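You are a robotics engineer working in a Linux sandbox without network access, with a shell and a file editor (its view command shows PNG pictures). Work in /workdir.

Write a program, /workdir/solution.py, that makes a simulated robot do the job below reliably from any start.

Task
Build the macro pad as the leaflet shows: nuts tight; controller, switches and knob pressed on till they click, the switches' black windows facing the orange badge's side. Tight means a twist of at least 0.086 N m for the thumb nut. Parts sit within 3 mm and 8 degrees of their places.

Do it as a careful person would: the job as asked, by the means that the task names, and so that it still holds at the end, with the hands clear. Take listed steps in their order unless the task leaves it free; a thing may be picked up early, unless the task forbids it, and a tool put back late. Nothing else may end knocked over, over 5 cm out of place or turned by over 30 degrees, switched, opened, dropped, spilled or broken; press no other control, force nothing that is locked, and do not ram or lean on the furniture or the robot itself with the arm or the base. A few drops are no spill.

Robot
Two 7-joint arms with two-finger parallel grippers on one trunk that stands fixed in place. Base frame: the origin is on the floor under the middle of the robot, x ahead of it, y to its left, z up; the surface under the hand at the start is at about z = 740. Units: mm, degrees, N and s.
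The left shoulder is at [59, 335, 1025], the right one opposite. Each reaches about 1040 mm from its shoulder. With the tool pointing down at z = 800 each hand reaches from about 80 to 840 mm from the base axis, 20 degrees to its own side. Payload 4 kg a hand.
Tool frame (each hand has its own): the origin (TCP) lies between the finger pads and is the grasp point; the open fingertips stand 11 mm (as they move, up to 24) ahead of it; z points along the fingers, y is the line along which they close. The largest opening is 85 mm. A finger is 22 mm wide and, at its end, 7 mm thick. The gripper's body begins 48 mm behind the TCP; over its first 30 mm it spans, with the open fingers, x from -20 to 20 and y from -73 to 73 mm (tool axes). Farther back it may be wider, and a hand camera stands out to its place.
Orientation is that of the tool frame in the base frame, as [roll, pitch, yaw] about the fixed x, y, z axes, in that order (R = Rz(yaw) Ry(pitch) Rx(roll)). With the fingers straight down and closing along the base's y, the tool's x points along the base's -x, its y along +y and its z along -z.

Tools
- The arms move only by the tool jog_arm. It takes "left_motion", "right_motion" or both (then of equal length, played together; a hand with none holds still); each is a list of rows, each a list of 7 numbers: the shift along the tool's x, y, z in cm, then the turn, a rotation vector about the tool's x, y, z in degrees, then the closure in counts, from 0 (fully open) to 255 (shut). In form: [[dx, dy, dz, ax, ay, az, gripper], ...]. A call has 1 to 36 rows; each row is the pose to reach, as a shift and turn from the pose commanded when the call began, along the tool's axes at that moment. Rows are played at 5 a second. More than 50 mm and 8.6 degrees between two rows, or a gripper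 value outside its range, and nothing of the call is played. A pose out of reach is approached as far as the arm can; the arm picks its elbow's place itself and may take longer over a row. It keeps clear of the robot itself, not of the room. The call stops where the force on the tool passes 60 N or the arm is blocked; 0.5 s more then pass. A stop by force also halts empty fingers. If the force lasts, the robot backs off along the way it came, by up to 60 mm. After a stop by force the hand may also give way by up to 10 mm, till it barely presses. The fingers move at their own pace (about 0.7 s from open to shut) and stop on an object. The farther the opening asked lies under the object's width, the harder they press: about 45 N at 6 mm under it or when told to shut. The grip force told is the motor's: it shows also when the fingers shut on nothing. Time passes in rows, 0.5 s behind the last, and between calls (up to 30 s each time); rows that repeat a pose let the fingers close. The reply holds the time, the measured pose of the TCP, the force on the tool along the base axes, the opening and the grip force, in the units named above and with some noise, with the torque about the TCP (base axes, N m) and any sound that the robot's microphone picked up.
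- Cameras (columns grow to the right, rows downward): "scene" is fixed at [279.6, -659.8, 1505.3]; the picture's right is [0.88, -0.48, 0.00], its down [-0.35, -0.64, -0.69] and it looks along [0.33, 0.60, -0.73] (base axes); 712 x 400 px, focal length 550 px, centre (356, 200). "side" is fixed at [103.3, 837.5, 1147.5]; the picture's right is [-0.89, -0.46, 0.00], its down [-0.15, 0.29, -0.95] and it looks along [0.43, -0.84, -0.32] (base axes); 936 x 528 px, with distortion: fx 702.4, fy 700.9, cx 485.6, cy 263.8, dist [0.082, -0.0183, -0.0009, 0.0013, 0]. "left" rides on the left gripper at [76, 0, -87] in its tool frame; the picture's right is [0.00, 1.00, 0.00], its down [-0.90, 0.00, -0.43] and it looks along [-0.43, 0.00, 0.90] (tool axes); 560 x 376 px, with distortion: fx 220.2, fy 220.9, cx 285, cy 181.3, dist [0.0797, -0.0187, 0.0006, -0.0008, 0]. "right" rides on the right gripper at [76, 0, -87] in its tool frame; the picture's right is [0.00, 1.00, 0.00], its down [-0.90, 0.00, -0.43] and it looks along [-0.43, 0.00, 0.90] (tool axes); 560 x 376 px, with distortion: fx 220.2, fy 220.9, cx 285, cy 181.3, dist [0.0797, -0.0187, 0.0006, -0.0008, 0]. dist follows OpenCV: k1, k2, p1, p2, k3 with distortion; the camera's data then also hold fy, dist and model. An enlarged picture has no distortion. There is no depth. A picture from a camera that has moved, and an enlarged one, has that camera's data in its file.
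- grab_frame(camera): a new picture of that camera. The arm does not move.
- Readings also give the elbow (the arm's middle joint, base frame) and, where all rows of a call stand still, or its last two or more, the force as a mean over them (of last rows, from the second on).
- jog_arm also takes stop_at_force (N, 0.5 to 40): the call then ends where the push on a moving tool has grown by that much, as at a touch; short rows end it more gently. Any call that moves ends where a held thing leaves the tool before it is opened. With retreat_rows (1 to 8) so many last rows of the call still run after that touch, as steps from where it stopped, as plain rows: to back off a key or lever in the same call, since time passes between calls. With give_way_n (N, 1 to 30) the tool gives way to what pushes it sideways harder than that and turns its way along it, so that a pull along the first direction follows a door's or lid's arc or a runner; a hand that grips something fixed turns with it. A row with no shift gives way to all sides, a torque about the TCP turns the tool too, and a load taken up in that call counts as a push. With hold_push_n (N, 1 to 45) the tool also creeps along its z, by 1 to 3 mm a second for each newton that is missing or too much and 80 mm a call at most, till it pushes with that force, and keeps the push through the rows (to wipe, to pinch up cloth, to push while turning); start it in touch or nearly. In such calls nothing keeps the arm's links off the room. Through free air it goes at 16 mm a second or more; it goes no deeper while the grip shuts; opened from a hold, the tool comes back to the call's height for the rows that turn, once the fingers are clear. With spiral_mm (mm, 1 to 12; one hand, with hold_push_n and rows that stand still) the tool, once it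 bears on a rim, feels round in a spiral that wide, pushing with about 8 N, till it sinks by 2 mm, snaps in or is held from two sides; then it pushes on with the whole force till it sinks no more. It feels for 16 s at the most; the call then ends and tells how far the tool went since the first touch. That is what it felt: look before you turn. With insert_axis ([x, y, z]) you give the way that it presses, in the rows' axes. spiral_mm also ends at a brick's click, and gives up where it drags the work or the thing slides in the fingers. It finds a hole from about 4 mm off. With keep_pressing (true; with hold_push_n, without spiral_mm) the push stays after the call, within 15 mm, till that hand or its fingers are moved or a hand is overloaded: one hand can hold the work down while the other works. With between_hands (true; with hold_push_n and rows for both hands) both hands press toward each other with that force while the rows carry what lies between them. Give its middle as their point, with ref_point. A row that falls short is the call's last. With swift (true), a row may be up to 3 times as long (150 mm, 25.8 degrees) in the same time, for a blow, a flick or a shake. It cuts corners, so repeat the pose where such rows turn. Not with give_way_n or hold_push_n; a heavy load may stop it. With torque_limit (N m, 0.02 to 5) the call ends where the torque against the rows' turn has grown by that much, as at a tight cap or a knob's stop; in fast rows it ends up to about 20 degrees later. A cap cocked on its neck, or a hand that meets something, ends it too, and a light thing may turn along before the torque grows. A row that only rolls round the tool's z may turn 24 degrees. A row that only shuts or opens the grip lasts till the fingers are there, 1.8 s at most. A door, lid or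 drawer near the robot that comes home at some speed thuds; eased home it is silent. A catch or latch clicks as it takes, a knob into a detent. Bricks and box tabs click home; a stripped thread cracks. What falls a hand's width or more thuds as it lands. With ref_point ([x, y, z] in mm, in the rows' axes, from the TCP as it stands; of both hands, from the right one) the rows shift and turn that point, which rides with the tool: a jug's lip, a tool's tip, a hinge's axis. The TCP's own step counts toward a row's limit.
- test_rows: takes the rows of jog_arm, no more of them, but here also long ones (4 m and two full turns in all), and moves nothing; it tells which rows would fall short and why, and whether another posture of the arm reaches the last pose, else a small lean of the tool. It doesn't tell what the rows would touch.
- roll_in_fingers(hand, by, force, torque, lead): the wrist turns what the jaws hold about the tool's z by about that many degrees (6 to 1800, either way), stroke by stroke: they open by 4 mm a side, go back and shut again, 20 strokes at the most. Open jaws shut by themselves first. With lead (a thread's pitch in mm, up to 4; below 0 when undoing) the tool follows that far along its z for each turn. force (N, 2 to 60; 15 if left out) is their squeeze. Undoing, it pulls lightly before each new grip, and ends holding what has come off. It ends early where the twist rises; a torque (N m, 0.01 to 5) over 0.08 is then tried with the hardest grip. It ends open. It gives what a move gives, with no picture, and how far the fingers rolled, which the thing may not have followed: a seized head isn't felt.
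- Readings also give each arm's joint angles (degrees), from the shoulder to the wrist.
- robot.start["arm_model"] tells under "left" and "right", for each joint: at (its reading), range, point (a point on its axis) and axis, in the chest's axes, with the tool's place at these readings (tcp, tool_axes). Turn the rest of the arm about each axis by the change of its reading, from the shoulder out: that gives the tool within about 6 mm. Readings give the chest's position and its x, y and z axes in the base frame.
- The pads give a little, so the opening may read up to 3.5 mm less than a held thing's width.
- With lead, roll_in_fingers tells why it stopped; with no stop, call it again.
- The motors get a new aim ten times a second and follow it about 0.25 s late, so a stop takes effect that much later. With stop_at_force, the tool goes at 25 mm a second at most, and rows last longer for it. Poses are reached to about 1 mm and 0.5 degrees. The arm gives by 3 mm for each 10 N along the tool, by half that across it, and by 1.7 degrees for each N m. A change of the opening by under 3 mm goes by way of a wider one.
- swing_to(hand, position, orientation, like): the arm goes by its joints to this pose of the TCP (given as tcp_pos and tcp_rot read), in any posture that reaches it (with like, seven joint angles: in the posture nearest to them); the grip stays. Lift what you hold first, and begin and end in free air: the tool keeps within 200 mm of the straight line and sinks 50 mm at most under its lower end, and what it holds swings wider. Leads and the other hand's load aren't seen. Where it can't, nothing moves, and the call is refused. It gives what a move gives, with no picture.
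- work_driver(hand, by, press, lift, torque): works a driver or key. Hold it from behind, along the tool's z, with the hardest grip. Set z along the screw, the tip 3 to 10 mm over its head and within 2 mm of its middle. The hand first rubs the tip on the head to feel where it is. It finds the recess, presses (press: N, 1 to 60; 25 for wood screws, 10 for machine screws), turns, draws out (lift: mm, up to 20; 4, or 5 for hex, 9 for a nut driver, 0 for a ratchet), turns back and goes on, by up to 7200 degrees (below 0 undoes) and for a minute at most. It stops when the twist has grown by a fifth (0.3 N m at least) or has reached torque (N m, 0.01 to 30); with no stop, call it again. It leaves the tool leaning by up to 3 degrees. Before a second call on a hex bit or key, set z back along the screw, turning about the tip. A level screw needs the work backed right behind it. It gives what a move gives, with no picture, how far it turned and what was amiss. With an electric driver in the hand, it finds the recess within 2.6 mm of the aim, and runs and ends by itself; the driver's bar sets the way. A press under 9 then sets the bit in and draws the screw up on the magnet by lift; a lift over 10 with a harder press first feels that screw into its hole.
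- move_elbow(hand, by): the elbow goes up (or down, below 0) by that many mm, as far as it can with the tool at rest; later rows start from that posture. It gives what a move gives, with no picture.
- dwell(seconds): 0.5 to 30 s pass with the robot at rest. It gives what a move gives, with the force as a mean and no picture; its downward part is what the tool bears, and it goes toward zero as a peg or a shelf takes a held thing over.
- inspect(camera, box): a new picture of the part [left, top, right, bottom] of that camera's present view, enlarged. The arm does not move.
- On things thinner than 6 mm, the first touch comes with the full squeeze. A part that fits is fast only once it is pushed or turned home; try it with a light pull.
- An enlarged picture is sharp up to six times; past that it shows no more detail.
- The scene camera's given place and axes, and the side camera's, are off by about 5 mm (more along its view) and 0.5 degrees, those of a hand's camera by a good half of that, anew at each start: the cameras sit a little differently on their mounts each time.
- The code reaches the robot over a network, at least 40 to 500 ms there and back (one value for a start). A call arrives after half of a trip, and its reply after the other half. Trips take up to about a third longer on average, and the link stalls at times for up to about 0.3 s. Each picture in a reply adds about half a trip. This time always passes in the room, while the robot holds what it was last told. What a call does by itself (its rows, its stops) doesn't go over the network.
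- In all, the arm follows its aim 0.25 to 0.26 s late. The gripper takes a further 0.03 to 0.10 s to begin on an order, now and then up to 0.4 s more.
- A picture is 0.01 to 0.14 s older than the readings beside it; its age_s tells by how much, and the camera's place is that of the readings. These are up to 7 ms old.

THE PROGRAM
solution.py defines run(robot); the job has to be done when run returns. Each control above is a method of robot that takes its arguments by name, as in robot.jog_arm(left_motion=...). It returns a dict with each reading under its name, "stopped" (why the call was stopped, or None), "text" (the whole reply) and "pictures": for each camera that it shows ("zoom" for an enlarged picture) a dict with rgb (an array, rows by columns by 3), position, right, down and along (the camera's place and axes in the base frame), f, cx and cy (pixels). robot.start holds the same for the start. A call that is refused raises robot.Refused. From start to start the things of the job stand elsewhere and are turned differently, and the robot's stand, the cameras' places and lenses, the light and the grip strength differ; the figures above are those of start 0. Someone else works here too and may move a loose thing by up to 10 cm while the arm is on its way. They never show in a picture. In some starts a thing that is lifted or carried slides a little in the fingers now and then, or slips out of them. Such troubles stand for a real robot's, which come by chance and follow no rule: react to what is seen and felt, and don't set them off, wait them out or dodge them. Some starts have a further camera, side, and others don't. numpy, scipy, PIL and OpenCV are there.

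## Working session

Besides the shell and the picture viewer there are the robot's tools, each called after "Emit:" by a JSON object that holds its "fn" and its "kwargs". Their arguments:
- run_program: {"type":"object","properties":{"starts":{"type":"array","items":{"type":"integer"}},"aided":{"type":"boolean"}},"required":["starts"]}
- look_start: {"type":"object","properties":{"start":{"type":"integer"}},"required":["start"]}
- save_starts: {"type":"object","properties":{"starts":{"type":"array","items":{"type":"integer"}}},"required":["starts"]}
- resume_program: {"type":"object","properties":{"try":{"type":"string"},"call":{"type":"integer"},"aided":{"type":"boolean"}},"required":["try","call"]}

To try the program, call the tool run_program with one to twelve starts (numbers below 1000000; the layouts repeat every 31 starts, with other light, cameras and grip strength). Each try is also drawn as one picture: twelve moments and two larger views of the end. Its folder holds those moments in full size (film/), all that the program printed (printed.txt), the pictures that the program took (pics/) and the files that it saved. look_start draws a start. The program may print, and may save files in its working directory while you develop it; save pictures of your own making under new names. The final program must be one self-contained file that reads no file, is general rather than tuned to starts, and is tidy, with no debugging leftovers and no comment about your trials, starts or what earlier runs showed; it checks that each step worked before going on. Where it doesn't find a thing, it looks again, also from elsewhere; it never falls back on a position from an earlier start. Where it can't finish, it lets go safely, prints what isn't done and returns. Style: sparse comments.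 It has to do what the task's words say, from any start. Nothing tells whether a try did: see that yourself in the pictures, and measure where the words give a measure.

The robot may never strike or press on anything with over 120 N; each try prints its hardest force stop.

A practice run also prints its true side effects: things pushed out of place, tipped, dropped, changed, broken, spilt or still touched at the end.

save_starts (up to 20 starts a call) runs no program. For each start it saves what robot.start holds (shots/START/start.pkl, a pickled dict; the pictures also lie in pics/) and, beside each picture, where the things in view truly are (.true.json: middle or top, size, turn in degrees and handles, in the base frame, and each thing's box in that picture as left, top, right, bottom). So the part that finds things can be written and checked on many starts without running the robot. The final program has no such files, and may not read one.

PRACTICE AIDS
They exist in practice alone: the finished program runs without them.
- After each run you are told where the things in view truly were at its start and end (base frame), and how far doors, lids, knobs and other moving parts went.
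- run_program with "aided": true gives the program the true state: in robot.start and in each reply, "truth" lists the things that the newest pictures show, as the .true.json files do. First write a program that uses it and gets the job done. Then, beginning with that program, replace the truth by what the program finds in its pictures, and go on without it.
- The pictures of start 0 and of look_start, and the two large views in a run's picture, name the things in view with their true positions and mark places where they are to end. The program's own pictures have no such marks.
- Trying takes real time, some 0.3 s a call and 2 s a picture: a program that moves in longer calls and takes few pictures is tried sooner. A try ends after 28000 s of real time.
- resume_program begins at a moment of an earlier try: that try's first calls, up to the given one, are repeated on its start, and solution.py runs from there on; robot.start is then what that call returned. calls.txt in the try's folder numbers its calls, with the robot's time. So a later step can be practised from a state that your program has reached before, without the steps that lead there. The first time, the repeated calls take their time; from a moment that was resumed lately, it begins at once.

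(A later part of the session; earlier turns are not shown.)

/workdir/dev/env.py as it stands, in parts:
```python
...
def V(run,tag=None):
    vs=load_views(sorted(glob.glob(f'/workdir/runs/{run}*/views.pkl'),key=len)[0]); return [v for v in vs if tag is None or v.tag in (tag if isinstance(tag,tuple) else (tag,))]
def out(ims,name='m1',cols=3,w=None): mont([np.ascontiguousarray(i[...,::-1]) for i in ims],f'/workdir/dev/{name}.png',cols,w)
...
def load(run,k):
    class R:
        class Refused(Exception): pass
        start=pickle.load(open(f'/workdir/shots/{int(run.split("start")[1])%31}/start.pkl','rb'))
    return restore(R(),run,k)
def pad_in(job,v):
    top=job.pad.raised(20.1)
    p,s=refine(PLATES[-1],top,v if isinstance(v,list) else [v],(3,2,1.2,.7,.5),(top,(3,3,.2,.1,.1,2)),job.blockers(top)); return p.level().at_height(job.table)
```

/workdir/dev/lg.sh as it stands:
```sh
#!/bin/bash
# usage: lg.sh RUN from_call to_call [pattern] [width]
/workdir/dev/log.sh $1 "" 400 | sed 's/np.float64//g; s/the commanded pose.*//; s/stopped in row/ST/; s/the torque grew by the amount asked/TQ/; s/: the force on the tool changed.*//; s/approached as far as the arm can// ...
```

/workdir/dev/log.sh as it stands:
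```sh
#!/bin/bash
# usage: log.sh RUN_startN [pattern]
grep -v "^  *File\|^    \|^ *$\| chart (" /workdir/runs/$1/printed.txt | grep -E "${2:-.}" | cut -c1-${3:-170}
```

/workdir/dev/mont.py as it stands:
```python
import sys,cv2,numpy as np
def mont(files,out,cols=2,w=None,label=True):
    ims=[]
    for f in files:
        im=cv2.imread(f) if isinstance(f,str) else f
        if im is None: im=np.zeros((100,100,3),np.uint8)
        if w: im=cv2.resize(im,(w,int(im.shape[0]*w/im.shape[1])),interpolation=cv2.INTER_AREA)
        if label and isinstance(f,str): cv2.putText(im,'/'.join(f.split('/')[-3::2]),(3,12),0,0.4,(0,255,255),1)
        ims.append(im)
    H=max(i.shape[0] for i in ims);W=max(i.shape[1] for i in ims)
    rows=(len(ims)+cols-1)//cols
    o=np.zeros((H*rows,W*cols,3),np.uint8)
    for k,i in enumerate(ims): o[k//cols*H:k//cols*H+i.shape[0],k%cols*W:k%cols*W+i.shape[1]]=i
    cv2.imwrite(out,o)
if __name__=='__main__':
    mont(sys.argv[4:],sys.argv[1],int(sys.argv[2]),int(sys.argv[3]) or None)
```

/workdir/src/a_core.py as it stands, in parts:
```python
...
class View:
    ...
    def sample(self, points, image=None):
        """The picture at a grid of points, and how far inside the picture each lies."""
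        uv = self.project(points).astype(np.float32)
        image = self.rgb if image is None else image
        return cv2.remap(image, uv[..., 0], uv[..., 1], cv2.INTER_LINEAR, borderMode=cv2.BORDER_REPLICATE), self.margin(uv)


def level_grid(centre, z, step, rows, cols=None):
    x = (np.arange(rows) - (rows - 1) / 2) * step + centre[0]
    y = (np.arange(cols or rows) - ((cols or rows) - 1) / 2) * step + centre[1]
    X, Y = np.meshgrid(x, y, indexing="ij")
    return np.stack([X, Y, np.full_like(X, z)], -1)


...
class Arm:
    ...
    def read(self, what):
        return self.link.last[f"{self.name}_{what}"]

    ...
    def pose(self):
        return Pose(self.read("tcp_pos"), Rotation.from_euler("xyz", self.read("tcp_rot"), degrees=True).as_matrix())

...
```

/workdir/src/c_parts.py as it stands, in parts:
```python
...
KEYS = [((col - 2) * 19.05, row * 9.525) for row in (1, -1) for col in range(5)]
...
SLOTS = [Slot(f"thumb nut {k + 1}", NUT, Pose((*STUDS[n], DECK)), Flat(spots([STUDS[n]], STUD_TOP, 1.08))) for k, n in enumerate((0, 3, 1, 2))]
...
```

```bash
cd /workdir && dev/lg.sh 028_start9 250 340 "." 190; echo ......; dev/lg.sh 028_start9 417 640 "." 190
```

```text
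[250 475s] nut top 0.6
[250 475s] STEP 10 thumb nut 2 call 250
[255 484s] examined [682.75 135.7 749.7 ] [((0.9), 'thumb nut')] <[683.2 135.73 740.54] tilt 0.1 yaw -5.4> views 73
[255 484s] grip left final cost 0.0 2.77 lean 0.0 at [0. 0. 5.5] crowd 0.0
[261 495s] took False 0.03 opening 15.4 force 19.4 off [0.28 0.68 0.07]
[264 499s] held [-1.19 0.11 -0.02] tilt 2.78 score 0.87 agree 0.98 view 75
[265 499s] slot thumb nut 2 <[-0.06 0.07 0. ] tilt 0.0 yaw -0.9> 0.93 view 76
[265 499s] marks [ 0.29 -0.11 -0. ] 0.9
[269 504s] nut at 3 True [-0.18 0.3 3.57]
[271 516s] stroke [415.1 -8.3 793.3] [-1.3 -0.4 -0.8] 15.9 21.5 0 None
[272 526s] stroke [415.5 -7.9 793.5] [ 1.8 -1.1 -0.1] 15.8 22.0 0 None
[273 537s] stroke [414. -8.1 792.7] [-0.6 1.7 -0.4] 15.8 21.9 0 None
[274 547s] stroke [413.9 -6.1 792.5] [-2.1 2. 0.5] 15.8 21.8 0 None
[275 558s] stroke [414.9 -7.6 792.3] [ 0.9 -0.6 0. ] 1.6 0.1 0 None
[281 568s] nut top -3.8
[281 568s] TROUBLE the thumb nut 2 did not come tight
[307 600s] pad <[-0.6 -0.59 0. ] tilt 0.0 yaw 0.9> 0.09
[311 605s] switch plate <[487.26 -49.92 759.62] tilt 1.2 yaw 141.1> scores [0.87, 0.72] from guess [ 0.28 0.25 -0.6 ]
[317 610s] pad <[ 0.13 0.13 -0.03] tilt 0.0 yaw 0.1> 0.84
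[317 610s] stray [ 83.08 -15.36 27.6 ] {'thumb nut': (7.24)}
[321 615s] examined [431.95 14.1 767.3 ] [((0.86), 'thumb nut')] <[431.27 13.62 763.37] tilt 4.7 yaw 25.0> views 97
[325 634s] stroke [430.9 13.7 792.5] [-1.8 1.2 0. ] 15.7 21.9 0 None
[326 644s] stroke [430.2 13. 792.1] [-0.9 -0.3 0.6] 16.2 21.8 0 None
[327 655s] stroke [430.3 13.2 791.1] [-1.1 -1.9 -0.4] 15.6 22.0 0 None
[328 656s] stroke [430.3 13.5 791.1] [-0.1 -0.5 -0.5] 15.6 22.1 27 ST 3 (right hand): TQ; 
[332 666s] tightened 21.6 [431.2 14.4 792.2] [-1.5 0.8 0. ] 15.5 30 ST 16 (right hand): TQ; 
[333 668s] twist 0.07 
[339 675s] nut top 0.6
[339 675s] STEP 11 thumb nut 3 call 339
......
[417 877s] nut top 0.4
[417 877s] STEP 12 thumb nut 4 call 417
[421 883s] examined [ 493.09 -440.8 749.7 ] [((0.3), 'thumb nut')] <[ 484.64 -450.12 751.34] tilt 88.4 yaw 170.5> views 119
[425 892s] examined [ 626.51 -131.63 749.7 ] [((0.64), 'thumb nut'), ((0.5), 'yellow switch')] <[ 625.28 -132.22 754.07] tilt 166.9 yaw 71.9> views 121
[425 892s] TROUBLE no thumb nut is in sight
[451 934s] pad <[-0.11 0.98 -0.05] tilt 0.0 yaw -1.3> 0.86
[456 947s] examined [ 727.89 -416.66 749.7 ] [((0.96), 'yellow switch'), ((0.68), 'thumb nut')] <[ 727.88 -416.38 747.87] tilt 0.1 yaw -16.5> views 138
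[460 955s] examined [465.8 75.3 749.7] [((0.92), 'yellow switch'), ((0.62), 'thumb nut')] <[465.63 75.33 746.73] tilt 0.0 yaw -79.8> views 140
[464 963s] examined [ 495.6 -220.02 749.7 ] [((0.99), 'yellow switch'), ((0.64), 'thumb nut')] <[ 495.52 -220.14 747.78] tilt 0.1 yaw 18.5> views 142
[468 970s] examined [ 626.6 -131.45 749.7 ] [((0.68), 'thumb nut'), ((0.48), 'yellow switch')] <[ 627.02 -133.1 753.42] tilt 180.0 yaw 119.4> views 144
[468 970s] grip right moving cost 77.47 78.0 lean 20.0 at [0. 0. 7.5] crowd 0.0
[471 982s] took False 0.38 opening 15.2 force 21.5 off [ 0.4 0.31 -1.3 ]
[474 990s] set down 0.03 lean 49.0 opening 15.0
[481 1003s] examined [606.63 -13.6 749.7 ] [((0.92), 'thumb nut'), ((0.39), 'yellow switch')] <[612.85 -14.62 747.24] tilt 92.1 yaw -102.9> views 146
[481 1003s] grip right moving cost 34.87 36.06 lean 30.0 at [0. 0. 7.5] crowd 0.0
[484 1012s] took False -0.81 opening 15.5 force 21.7 off [0.68 2.17 0.2 ]
[487 1019s] set down 0.95 lean 49.0 opening 15.5
[493 1027s] examined [572.34 4.75 749.7 ] [((0.92), 'thumb nut')] <[572.65 4.44 739.65] tilt 0.2 yaw 0.7> views 148
[493 1027s] grip right final cost 0.0 1.73 lean 0.0 at [0. 0. 5.5] crowd 0.0
[499 1036s] took False -0.17 opening 15.4 force 18.6 off [-0.55 -0.01 0.77]
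[502 1039s] held [0.57 0.02 0.07] tilt 3.33 score 0.88 agree 0.97 view 150
[503 1039s] slot thumb nut 4 <[-0.09 0.32 -0. ] tilt 0.0 yaw -0.1> 0.91 view 151
[503 1039s] marks [ 0.23 -0.01 -0. ] 0.82
[508 1046s] nut at 3 True [-0.6 -0.74 3.98]
[510 1058s] stroke [412.5 -10.6 792.8] [ 0.2 -0.8 -0.5] 15.8 21.5 0 None
[511 1068s] stroke [411.3 -10.9 792.5] [ 0.3 -2. -0.4] 15.4 22.1 0 None
[512 1079s] stroke [411. -11.4 791.9] [-0.2 -0.3 2.6] 16.1 21.9 0 None
[513 1089s] stroke [411.3 -10.3 790.4] [-1.1 1. 0.3] 15.4 21.8 0 None
[514 1099s] stroke [412.1 -11.1 790.2] [-1.1 -2.5 -0.6] 15.9 22.0 0 None
[515 1109s] stroke [411.4 -11.7 789.1] [-1.3 -2.3 0.5] 15.7 22.3 0 None
[516 1119s] stroke [411.9 -10.6 788.7] [ 0. -0.5 -2.7] 16.0 21.9 0 None
[517 1128s] stroke [411.2 -11.5 789.5] [-2.3 1.1 1.1] 15.6 22.1 -118 ST 26 (right hand): TQ; 
[521 1139s] tightened 21.9 [412.8 -10.6 791.1] [-0.9 0.4 -0.5] 15.4 20 ST 12 (right hand): TQ; 
[522 1141s] twist 0.06 
[528 1148s] nut top 0.5
[528 1148s] STEP 13 controller call 528
[532 1152s] examined [670.11 -31.15 749.7 ] [((0.93), 'controller')] <[669.18 -31.41 739.38] tilt 0.0 yaw 99.1> views 152
[532 1152s] grip right final cost 0.0 1.98 lean 0.0 at [ 0. -6.7 3.2] crowd 0.0
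[536 1160s] took False -0.29 opening 17.9 force 18.9 off [0.35 1.03 0.39]
[539 1164s] held [ 0.14 -0.09 -0.02] tilt 0.64 score 0.94 agree 0.76 view 154
[540 1164s] slot controller <[0. 0. 0.] tilt 0.0 yaw -0.0> 0.0 view 155
[540 1164s] TROUBLE the pad is not where it was
[542 1169s] set down -0.23 lean 1.0 opening 17.9
[570 1205s] pad <[ 1.34 -0.13 -0. ] tilt 0.0 yaw -0.2> 0.01
[574 1211s] switch plate <[440.36 67.3 759.6 ] tilt 1.0 yaw -120.0> scores [0.87, 0.79] from guess [-0.08 0.25 -0.71]
[580 1217s] pad <[-0.07 -0.08 -0.12] tilt 0.0 yaw 0.1> 0.87
[580 1217s] stray [-25.22 -38.97 10. ] {'thumb nut': 0.17, 'yellow switch': (0.71), 'green switch': (0.0)}
[584 1222s] examined [ 414.03 -129.09 749.7 ] [((0.95), 'controller')] <[ 414.7 -128.8 739.96] tilt 0.1 yaw 120.1> views 176
[584 1222s] grip right final cost 0.0 9.64 lean 0.0 at [ 0. -6.7 3.2] crowd 0.04
[589 1234s] took False -0.39 opening 18.0 force 18.9 off [ 0.04 -1.06 0.39]
[592 1239s] held [-0.15 -0.1 -0.04] tilt 0.47 score 0.95 agree 0.76 view 178
[593 1239s] slot controller <[ 0.13 0.22 -0. ] tilt 0.0 yaw -0.0> 0.9 view 179
[593 1239s] marks [ 0.08 0.09 -0. ] 0.31
[598 1246s] pressed 8 [ 0.96 -1.04 0.6 ] [-2.1 -0.9 1.4]
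[599 1248s] pressed 16 [ 0.93 -0.68 0.2 ] [-7.5 -6.9 14.1]
[600 1249s] SOUND heard: snap
[600 1249s] pressed 28 [ 0.97 -0.82 0.2 ] [-7.48 -6.53 14.56]
[601 1251s] SOUND heard: pop
[605 1257s] SOUND heard: snap
[606 1257s] pressed with the fingertips -0.3 1
[606 1257s] STEP 14 green switch 1 call 606
[610 1263s] examined [ 470.82 -155.26 749.7 ] [((0.96), 'green switch')] <[ 470.95 -155.38 747.86] tilt 0.1 yaw 7.4> views 180
[610 1263s] grip right final cost 0.0 4.8 lean 0.0 at [0. 0. 3.] crowd 0.0
[614 1270s] took False 0.07 opening 11.6 force 21.9 off [-0.22 0.55 -0.07]
[617 1275s] held [ 0.21 -0.02 0.01] tilt 0.6 score 0.65 agree 0.47 view 182
[618 1275s] slot green switch 1 <[ 0.02 -0.01 -0. ] tilt 0.0 yaw -0.1> 0.76 view 183
[623 1283s] pressed 8 [-0.13 -0.22 2.15] [0.2 0.2 0.3]
[624 1285s] SOUND heard: snap | ST 6 (right hand)
[624 1285s] pressed 16 [0.3 0.11 0.25] [ 0.4 -0.6 0.9]
[625 1286s] SOUND heard: pop
[629 1294s] SOUND heard: snap
[630 1295s] SOUND heard: pop
[630 1295s] pressed with the fingertips 0.1 0
[630 1295s] STEP 15 green switch 2 call 630
[634 1301s] examined [ 749.96 -193.7 749.7 ] [((0.87), 'yellow switch'), ((0.69), 'green switch')] <[ 749.68 -194.15 751.06] tilt 108.9 yaw -150.6> views 184
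[638 1312s] examined [ 543.46 -371.85 749.7 ] [((0.86), 'yellow switch'), ((0.69), 'green switch')] <[ 544.51 -372.88 745.77] tilt 116.2 yaw -37.3> views 186
```

```bash
cd /workdir && sed -n '268,282p;520,542p' runs/028_start9/calls.txt | cut -c1-200; cat dev/env.py; ls runs/028_start9/pics | head -20
```

```text
268 503.1 s jog_arm
269 504.5 s jog_arm
270 505.5 s jog_arm
271 515.7 s jog_arm
272 526.1 s jog_arm
273 536.8 s jog_arm
274 547.0 s jog_arm
275 557.9 s jog_arm
276 559.1 s jog_arm
277 560.7 s jog_arm
278 563.1 s jog_arm
279 565.0 s jog_arm
280 567.2 s jog_arm
281 568.2 s jog_arm
282 571.4 s jog_arm
520 1134.1 s jog_arm
521 1139.0 s jog_arm
522 1140.9 s jog_arm
523 1142.1 s jog_arm
524 1142.9 s jog_arm
525 1143.7 s jog_arm
526 1144.9 s jog_arm
527 1146.6 s jog_arm
528 1147.6 s jog_arm
529 1150.2 s jog_arm
530 1150.3 s inspect
531 1152.5 s jog_arm
532 1152.6 s inspect
533 1156.0 s jog_arm
534 1158.0 s jog_arm
535 1159.0 s jog_arm
536 1160.4 s jog_arm
537 1161.4 s jog_arm
538 1164.2 s jog_arm
539 1164.3 s inspect
540 1164.6 s inspect
541 1166.8 s jog_arm
542 1168.6 s jog_arm
import glob,sys
sys.path.insert(0,'/workdir/dev')
from mont import mont
for _f in sorted(glob.glob('/workdir/src/*.py'))+['/workdir/dev/dbg.py']: exec(compile(open(_f).read(),_f,'exec'))
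def V(run,tag=None):
    vs=load_views(sorted(glob.glob(f'/workdir/runs/{run}*/views.pkl'),key=len)[0]); return [v for v in vs if tag is None or v.tag in (tag if isinstance(tag,tuple) else (tag,))]
def out(ims,name='m1',cols=3,w=None): mont([np.ascontiguousarray(i[...,::-1]) for i in ims],f'/workdir/dev/{name}.png',cols,w)
def overlay(v,shape,pose,half=None,k=2,reach=.5):
    im=cv2.resize(v.rgb,None,fx=k,fy=k,interpolation=cv2.INTER_CUBIC)
    im=(255*(im/255.)**.7).astype(np.uint8)
    at,ac,gap,cl=edge_gaps(shape,pose,v,reach)
    for p,c,g in zip((v.project(at)+.5)*k-.5,cl,gap): cv2.circle(im,tuple(np.round(p).astype(int).tolist()),1,(255,0,255) if c>.5 and abs(g)<.25 else (0,255,255),-1)
    if half:
        c=((v.project(pose(shape.middle)))*k).astype(int); h=half*k
        im=cv2.copyMakeBorder(im,h,h,h,h,0); c=np.clip(c,0,np.array(im.shape[1::-1])-2*h); im=im[c[1]:c[1]+2*h,c[0]:c[0]+2*h]
    return im
def fit_dims(make,x0,sets,iters=4,**kw):
    x=dict(x0); keys=list(x)
    for it in range(iters):
        sh=make(**x)
        for s in sets: s[0]=refine(sh,s[0],s[1],reaches=(1,.6,.4),prior=s[2] if len(s)>2 else None)[0]
        def cost(sh):
            c=0;n=0
            for s in sets:
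                p=refine(sh,s[0],s[1],reaches=(.5,),prior=s[2] if len(s)>2 else None)[0]
                for v in s[1]:
                    _,_,g,cl=edge_gaps(sh,p,v,.6); c+=(cl*np.exp(-.5*(g/.2)**2)-.5).sum()
            return -c
        for k in keys:
            d=[-.4,-.2,-.1,0,.1,.2,.4]; cs=[cost(make(**{**x,k:x[k]+e})) for e in d]; x[k]=round(x[k]+d[int(np.argmin(cs))],2)
        print(x,min(cs))
    return x
def old_views(s,tag):
    out=[]
    for d in pickle.load(open(f'/workdir/runs/007_start{s}/shots.pkl','rb')):
        if d['tag']==tag:
            v=View(d); v.tool=Pose(d['tcp'],d['R']); v.opening=d['opening']; v.hand=d['hand']; v.truth=d.get('truth'); out.append(v)
    return out
def mosaic(vs,z=740,step=1.0):
    g=level_grid((620,0),z,step,int(760/step),int(1200/step))
    best=np.full(g.shape[:2],-1e9); im=np.zeros((*g.shape[:2],3),np.uint8)
    for v in vs:
        c,m=v.sample(g)
        d=g-v.pos; sc=-np.linalg.norm(d[...,:2],axis=-1)/np.abs(d[...,2])+np.minimum(m,30)/100
        sc[(m<1)|(d@v.axes[2]<0)]=-1e9
        k=sc>best; im[k]=c[k]; best[k]=sc[k]
    return im[::-1,::-1].copy()
def surveys(keys=None):
    sets={}
    for s in keys or (32,34,38,43,4,5,8,9,13):
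        vs=V(f'019_start{s}','survey') if s>31 else old_views(s,'survey')
        for h in ('left','right'):
            g=white_gains([v for v in vs if v.hand==h])
            for v in vs:
                if v.hand==h: v.balance(g)
        sets[s]=vs
    return sets
def draw_chart(ch,poses=()):
    im=mosaic(ch.views,748)
    px=lambda p:(int(600-p[1]),int(380-(p[0]-620)))
    g=level_grid((620,0),0,1,760,1200)[::-1,::-1]
    im[(ch.room[ch.cell(g)]<=0)&(grow(ch.room[ch.cell(g)]>0,1))]=(0,255,255)
    c=ch.card_height(g)>0; im[c]=im[c]*vec(1,.6,.6)
    for s in ch.sightings:
        sh,o=max(s.odds.items(),key=lambda x:x[1])
        cv2.circle(im,px(s.point),14,(255,0,255),1); cv2.putText(im,f"{sh.name[0].upper()}{o*100:.0f}",np.add(px(s.point),(14,5)).tolist(),0,.55,(255,0,0),2)
    for p in poses:
        if p is None: continue
        cv2.polylines(im,[np.array([px(q) for q in p([(92,28,0),(-92,28,0),(-92,-28,0),(92,-28,0)])])],True,(255,0,255),1); cv2.circle(im,px(p((82,0,0))),5,(255,0,255),-1)
    return im
def pairs(run):
    d=glob.glob(f'/workdir/runs/{run}*')[0]; vs=load_views(d+'/views.pkl'); out=[]
    with open(d+'/pairs.pkl','rb') as f:
        while True:
            try: a,b,p,o=pickle.load(f)
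            except EOFError: return out
            out.append((vs[a],vs[b],p,o))
def crop(v,p,half=22,n=110):
    pt=Patch(v,p,None,half,2*half/n); return v.sample(pt.grid)[0][:n,:n].copy()
def crop_fit(v,shape,pose,half=20,n=120):
    p=pose(shape.middle); pt=Patch(v,p,None,half,2*half/n); im=v.sample(pt.grid)[0][:n,:n].copy()
    im=(255*(im/255.)**.7).astype(np.uint8)
    at,ac,gap,cl=edge_gaps(shape,pose,v,.5); d=at-v.pos
    uv=d@pt.axes.T*(norm(p-v.pos)/(d@pt.sight))[:,None]/pt.step+pt.n
    for (x,y),c,g in zip(np.round(uv).astype(int),cl,gap):
        if 0<=x<n and 0<=y<n: im[y,x]=(255,0,255) if c>.5 and abs(g)<.3 else (0,255,255)
    return im
def load(run,k):
    class R:
        class Refused(Exception): pass
        start=pickle.load(open(f'/workdir/shots/{int(run.split("start")[1])%31}/start.pkl','rb'))
    return restore(R(),run,k)
def pad_in(job,v):
    top=job.pad.raised(20.1)
    p,s=refine(PLATES[-1],top,v if isinstance(v,list) else [v],(3,2,1.2,.7,.5),(top,(3,3,.2,.1,.1,2)),job.blockers(top)); return p.level().at_height(job.table)
000_left.json
000_left.png
000_right.json
000_right.png
000_scene.json
000_scene.png
000_side.json
000_side.png
002_zoom.json
002_zoom.png
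003_zoom.json
003_zoom.png
005_zoom.json
005_zoom.png
006_zoom.json
006_zoom.png
009_zoom.json
009_zoom.png
010_zoom.json
010_zoom.png
```

```bash
cd /workdir/dev && cat > t.py <<'E'
exec(open('/workdir/dev/env.py').read())
vs=V('028_start9')
out([vs[k].rgb for k in (76,151,152,153,154,155)],cols=3,w=520)
E
python3 t.py; cd ..; python3 - <<'E'
import cv2,numpy as np
ims=[cv2.imread(f'/workdir/runs/028_start9/film/{n}.png') for n in ('05_448s','06_634s','08_1019s','09_1266s')]
print(ims[0].shape)
im=np.vstack([np.hstack(ims[:2]),np.hstack(ims[2:])]); cv2.imwrite('/workdir/dev/m2.png',im)
E
```

```text
(400, 640, 3)
```

View /workdir/dev/m1.png

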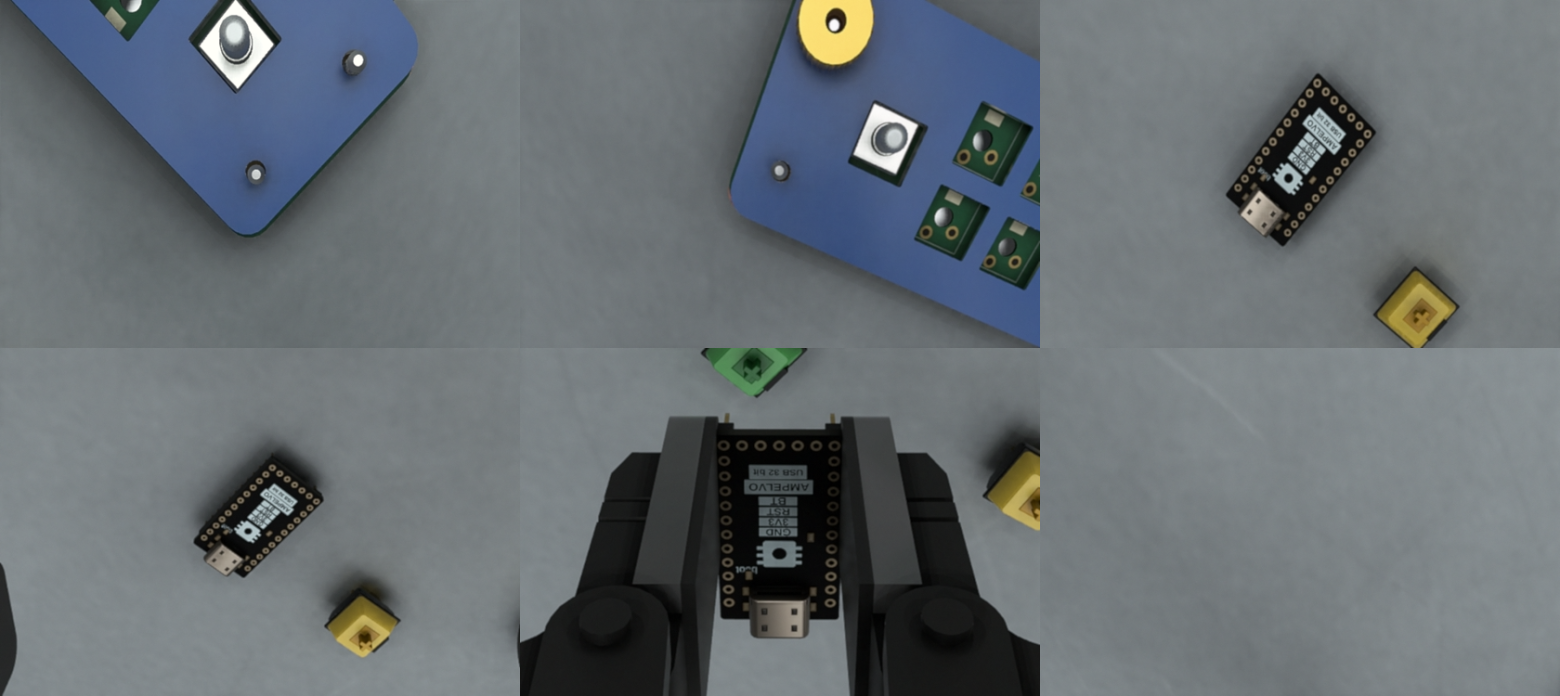

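```bash
cd /workdir && dev/lg.sh 028_start9 676 920 "slot|pressed|SOUND|held|SHORT|TROUBLE|took" 170 | head -100
```

```text
[677 1413s] took False -0.4 opening 11.3 force 21.9 off [-0.04 0.17 0.2 ]
[680 1420s] held [0.23 0.06 0.01] tilt 0.71 score 0.69 agree 0.48 view 196
[681 1420s] slot green switch 2 <[ 0.07 -0.11 -0.01] tilt 0.0 yaw -0.0> 0.89 view 197
[684 1425s] SOUND heard: snap | ST 8 (right hand)
[684 1425s] pressed 8 [0.37 0.34 0.51] [-0.1 1.1 0.5]
[685 1426s] SOUND heard: pop
[689 1435s] SOUND heard: snap
[690 1436s] SOUND heard: pop
[690 1436s] pressed with the fingertips 0.1 0
[698 1455s] took False 0.78 opening 17.3 force 21.8 off [-0.19 -0.84 -0.5 ]
[710 1481s] took False -0.58 opening 11.7 force 21.3 off [ 0.14 -0.69 0.31]
[713 1487s] held [ 0.76 -0.04 0.02] tilt 0.91 score 0.8 agree 0.67 view 202
[714 1487s] slot yellow switch 1 <[ 0.62 -0.12 -0. ] tilt 0.0 yaw 0.4> 0.79 view 203
[718 1494s] SOUND heard: snap | ST 9 (right hand)
[718 1494s] pressed 8 [0.99 0.57 0.9 ] [3.2 1.4 0.1]
[720 1496s] SOUND heard: pop
[724 1504s] SOUND heard: snap
[725 1505s] SOUND heard: pop
[725 1505s] pressed with the fingertips -0.1 0
[728 1510s] SOUND heard: snap
[729 1511s] SOUND heard: pop
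[729 1511s] pressed with the fingertips 0.1 0
[736 1534s] took True 3.51 opening 24.0 force 0.1 off [-1.71 0.6 -3.13]
[738 1536s] TROUBLE the fingers did not get the yellow switch
[774 1589s] took False 0.54 opening 15.7 force 22.0 off [-0.31 -0.99 -0.53]
[789 1610s] took False 0.57 opening 10.8 force 21.8 off [ 0.28 0.57 -0.77]
[792 1615s] held [ 0.56 -0.28 0.01] tilt 0.8 score 0.97 agree 0.98 view 225
[793 1615s] slot yellow switch 2 <[ 0.4 -0.08 0. ] tilt 0.0 yaw -0.0> 0.85 view 226
[800 1625s] SOUND heard: snap | ST 7 (left hand)
[800 1625s] pressed 8 [-0.26 -0.54 1.34] [ 1.4 -0.2 -2.2]
[801 1626s] SOUND heard: pop
[805 1634s] SOUND heard: snap
[806 1634s] SOUND heard: pop
[806 1634s] pressed with the fingertips -0.2 0
[818 1666s] took False 0.07 opening 11.4 force 21.7 off [-0.41 1.75 -0.07]
[821 1672s] held [ 0.06 -0.13 0.01] tilt 0.32 score 0.81 agree 0.63 view 229
[822 1672s] slot yellow switch 3 <[-0.27 0.09 -0. ] tilt 0.0 yaw -0.1> 0.9 view 230
[829 1681s] SOUND heard: snap | ST 9 (right hand)
[829 1681s] pressed 8 [0.44 0.09 0.24] [0.1 0.5 0.2]
[830 1683s] SOUND heard: pop
[834 1691s] SOUND heard: snap
[835 1691s] SOUND heard: pop
[835 1691s] pressed with the fingertips 0.0 0
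[843 1708s] took False -0.28 opening 15.7 force 21.4 off [-0.73 -1.87 0.28]
[858 1736s] took False -0.13 opening 11.7 force 21.8 off [-0.18 0.87 0.13]
[861 1742s] held [ 0.14 -0.11 0.01] tilt 0.73 score 0.81 agree 0.66 view 235
[862 1742s] slot yellow switch 4 <[-0.14 -0.05 -0.01] tilt 0.0 yaw 0.0> 0.9 view 236
[867 1749s] SOUND heard: snap | ST 9 (right hand)
[867 1749s] pressed 8 [0.23 0.1 0.54] [1.1 0. 1.5]
[868 1750s] SOUND heard: pop
[872 1760s] SOUND heard: snap
[873 1761s] SOUND heard: pop
[873 1761s] pressed with the fingertips -0.1 0
[882 1781s] took False -0.03 opening 12.1 force 21.5 off [-0.34 0.75 0.03]
[885 1784s] held [-0.06 0.05 0. ] tilt 0.63 score 0.85 agree 0.7 view 239
[886 1784s] slot yellow switch 5 <[ 0.01 -0.07 -0. ] tilt 0.0 yaw -0.1> 0.81 view 240
[890 1791s] SOUND heard: snap | ST 9 (right hand)
[890 1791s] pressed 8 [-0.17 0.32 0.14] [ 2.5 2. -0.2]
[892 1794s] SOUND heard: pop
[896 1802s] SOUND heard: snap
[897 1803s] SOUND heard: pop
[897 1803s] pressed with the fingertips 0.0 0
[900 1807s] SOUND heard: snap
[901 1808s] SOUND heard: pop
[901 1808s] pressed with the fingertips 0.1 0
[909 1829s] took False 0.14 opening 15.9 force 21.9 off [ 0.37 -0.02 -0.34]
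[912 1838s] SHORT right hand out of reach, : row 2 (row 2: joint 5, 7 at its end ; short by 1.0 mm and 4.0 degrees)
[912 1838s] TROUBLE the right hand did not get there: out of reach
[913 1840s] SHORT right hand out of reach, : row 1 (row 1: joint 5, 7 at its end ; short by 6.0 mm and 7.0 degrees)
[913 1840s] TROUBLE the right hand did not get there: out of reach
[914 1842s] SHORT right hand out of reach, : row 1 (row 1: joint 5, 7 at its end ; short by 5.0 mm and 7.0 degrees)
[914 1842s] TROUBLE the right hand did not get there: out of reach
[915 1844s] SHORT right hand out of reach, : row 1 (row 1: joint 5, 7 at its end ; short by 5.0 mm and 7.0 degrees)
[915 1844s] TROUBLE the right hand did not get there: out of reach
[916 1846s] SHORT right hand out of reach, : row 1 (row 1: joint 5, 7 at its end ; short by 6.0 mm and 7.0 degrees)
[916 1846s] TROUBLE the right hand did not get there: out of reach
[917 1848s] SHORT right hand out of reach, : row 1 (row 1: joint 5, 7 at its end ; short by 5.0 mm and 7.0 degrees)
[917 1848s] TROUBLE the right hand did not get there: out of reach
[918 1849s] SHORT right hand out of reach, : row 1 (row 1: joint 5, 7 at its end ; short by 5.0 mm and 7.0 degrees)
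[918 1849s] TROUBLE the right hand did not get there: out of reach
[919 1851s] SHORT right hand out of reach, : row 1 (row 1: joint 5, 7 at its end ; short by 6.0 mm and 6.0 degrees)
[919 1851s] TROUBLE the right hand did not get there: out of reach
[920 1853s] SHORT right hand out of reach, : row 1 (row 1: joint 5, 7 at its end ; short by 6.0 mm and 6.0 degrees)
```

```bash
cd /workdir && for s in 5 1 13; do echo == $s; dev/lg.sh 028_start$s 0 2000 "TROUBLE|SLIP|pop|nut top|twist |laid|FLIP|check|SHORT|fingertips" 130; done
```

```text
== 5
[82 122s] laid <[-0.71 0.25 -0.44] tilt 0.4 yaw 0.2> 0.94 ends [-0.41 -0.47]
[104 152s] laid <[-0.21 -0.88 -0.81] tilt 1.3 yaw -0.0> 0.91 ends [-0.82 -0.79]
[128 184s] laid <[-0.17 0.06 -0.76] tilt 0.6 yaw 0.0> 0.96 ends [-0.94 -0.58]
[148 216s] laid <[-0.08 0.29 -0.02] tilt 0.5 yaw 0.2> 0.92 ends [ 0.03 -0.07]
[178 250s] TEST FLIP <[ 415.78 -117.25 750.44] tilt 180.0 yaw 174.3>
[194 282s] TEST FLIP <[676.93 108.41 750.44] tilt 180.0 yaw -178.4>
[244 435s] twist 0.08 
[250 443s] nut top 0.2
[283 558s] twist 0.05 
[289 565s] nut top 0.2
[334 711s] twist 0.04 
[340 718s] nut top 0.4
[381 863s] twist 0.06 
[387 871s] nut top 0.2
[583 1204s] TROUBLE the fingers did not get the yellow switch
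[674 1342s] TROUBLE the fingers did not get the yellow switch
[720 1401s] SOUND heard: snap, pop | ST 8 (right hand)
[729 1415s] pressed with the fingertips -0.2 0
[733 1421s] pressed with the fingertips -0.2 1
[837 1632s] TROUBLE the yellow switch 8 did not go into its place
[951 1824s] TROUBLE the yellow switch 8 did not go into its place
[1026 1939s] TEST FLIP <[611.05 -6.42 755.9 ] tilt 180.0 yaw 177.0>
[1039 1965s] TEST FLIP <[589.98 63.84 748.63] tilt 88.1 yaw 129.2>
[1100 2060s] STEP 25 final check call 1100
[1106 2065s] check [array([54.54, 1.42, 27.6 ])] clicks 12
[1110 2074s] pressed with the fingertips 0.1 0
== 1
[75 124s] laid <[-0.49 0.23 0.2 ] tilt 0.1 yaw -0.1> 0.97 ends [0.2 0.2]
[142 228s] laid <[-0.32 0.17 -0.04] tilt 0.3 yaw 0.1> 0.91 ends [ 0.1 -0.19]
[161 256s] laid <[-0.04 0.26 0.28] tilt 0.1 yaw -0.0> 0.93 ends [0.27 0.3 ]
[194 314s] laid <[0.1 0.11 0.49] tilt 0.3 yaw 0.2> 0.9 ends [0.41 0.57]
[224 354s] TEST FLIP <[717.9 78.81 750.24] tilt 180.0 yaw 174.6>
[240 386s] TEST FLIP <[674.85 159.52 750.24] tilt 180.0 yaw 179.6>
[292 558s] twist 0.1 
[298 565s] nut top 0.5
[333 694s] twist 0.04 
[339 703s] nut top 0.5
[382 855s] twist 0.0 
[388 863s] nut top 0.5
[433 1016s] twist 0.05 
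[439 1024s] nut top 0.4
[471 1079s] SOUND heard: pop
[476 1087s] pressed with the fingertips -0.5 1
[623 1345s] TROUBLE the fingers did not get the yellow switch
[687 1440s] SOUND heard: pop
[692 1449s] pressed with the fingertips 0.1 0
[696 1455s] pressed with the fingertips 0.1 1
[710 1478s] SOUND heard: snap, pop | ST 9 (right hand)
[719 1493s] pressed with the fingertips 0.1 0
[723 1500s] pressed with the fingertips 0.1 1
[786 1613s] TEST FLIP <[772.07 3.43 755.7 ] tilt 180.0 yaw 178.6>
[798 1636s] TEST FLIP <[527.31 -24.97 748.55] tilt 90.3 yaw -129.8>
[852 1733s] STEP 25 final check call 852
[858 1739s] check [array([54.95, -0.11, 27.6 ])] clicks 12
[862 1747s] pressed with the fingertips 0.3 0
== 13
[90 168s] laid <[-0.2 0.58 0.12] tilt 0.1 yaw 0.1> 0.96 ends [0.01 0.22]
[116 209s] laid <[0.58 0.17 0.62] tilt 0.3 yaw -0.1> 0.9 ends [0.31 0.94]
[127 233s] SLIP ST 3 (left hand): the held thing left the tool; 
[127 233s] TROUBLE the spacer frame slipped out of the fingers
[190 328s] laid <[ 0.15 -0.47 0.18] tilt 0.3 yaw -0.2> 0.94 ends [0.13 0.24]
[223 387s] laid <[ 0.2 -0.03 0.79] tilt 0.3 yaw 0.1> 0.9 ends [1.07 0.51]
[253 425s] TEST FLIP <[422.34 -77.32 750.24] tilt 180.0 yaw 177.2>
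[269 459s] TEST FLIP <[519.53 -81.71 750.24] tilt 180.0 yaw -179.9>
[274 468s] TROUBLE the fingers did not get the thumb nut
[335 635s] twist 0.09 
[341 644s] nut top 0.5
[372 758s] twist 0.07 
[378 766s] nut top 0.6
[413 892s] twist 0.04 
[419 901s] nut top 0.5
[480 1087s] twist 0.03 
[486 1096s] nut top 0.4
[512 1137s] pressed with the fingertips -0.4 1
[599 1272s] SLIP heard: thud | ST 11 (right hand): the held thing left the tool; the [[358.1, 446.7, 929.2], [466.3, -12.6, 827.4]
[599 1272s] TROUBLE the yellow switch slipped out of the fingers
[910 1851s] SOUND heard: pop
[915 1860s] pressed with the fingertips 0.1 0
[919 1866s] pressed with the fingertips 0.2 1
[923 1872s] TEST FLIP <[ 644.54 -142.67 755.7 ] tilt 180.0 yaw -177.9>
[935 1895s] TEST FLIP <[531.27 -98.37 748.56] tilt 90.4 yaw 53.9>
[969 1961s] SLIP ST 7 (right hand): the held thing left the tool; 
[969 1961s] TROUBLE the knob slipped out of the fingers
[1020 2037s] STEP 25 final check call 1020
[1026 2044s] check [array([39.84, 9.81, 27.6 ]), array([55.76, -0.39, 27.6 ])] clicks 12
[1030 2053s] pressed with the fingertips 0.4 0
[1034 2059s] pressed with the fingertips 0.4 0
```

```bash
cd /workdir/dev && cat > t.py <<'E'
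exec(open('/workdir/dev/env.py').read())
def top_view(v,pad,c,z,half=22,step=0.1):
    g=level_grid((0,0),z,step,int(2*half/step)); g=np.stack([g[...,1]+c[0],-g[...,0]+c[1],g[...,2]],-1)
    im=v.sample(pad(g))[0]; return (255*(im/255.)**.6).astype(np.uint8)
ims=[]
for run in ('028_start9','028_start5'):
    vs=V(run)
    for step,n in ((13,0),(14,0),(15,0)):
        job=load(run,step+1); slot=SLOTS[step-9]
        n0=pickle.load(open(f'/workdir/runs/{run}/state_{step+1}.pkl','rb'))[-1]
        v=[v for v in vs[:n0] if v.tag.startswith('find_slot')][-1]
        job.mounted=job.mounted[:-1]
        pad=pad_in(job,v)
        c=slot.pose.p
        z=25.1 if step==13 else 16.6
        im=top_view(v,pad,c,z).copy()
        px=lambda p:(int(220+(p[0]-c[0])*10),int(220-(p[1]-c[1])*10))
        if step==13:
            for x in (-7.62,7.62):
                for k in range(12): cv2.circle(im,px((-61.1+x,5.8+2.54*(k-5.5))),2,(255,0,255),-1)
        else:
            for k in KEYS:
                cv2.circle(im,px(k),20,(255,0,255),1); cv2.rectangle(im,px((k[0]-2.05,k[1]-5.08-1.2)),px((k[0]+2.05,k[1]-5.08+1.2)),(255,0,255),1)
        ims.append(im)
out(ims,cols=3,w=440)
E
python3 t.py
```

```text
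(no output)
```

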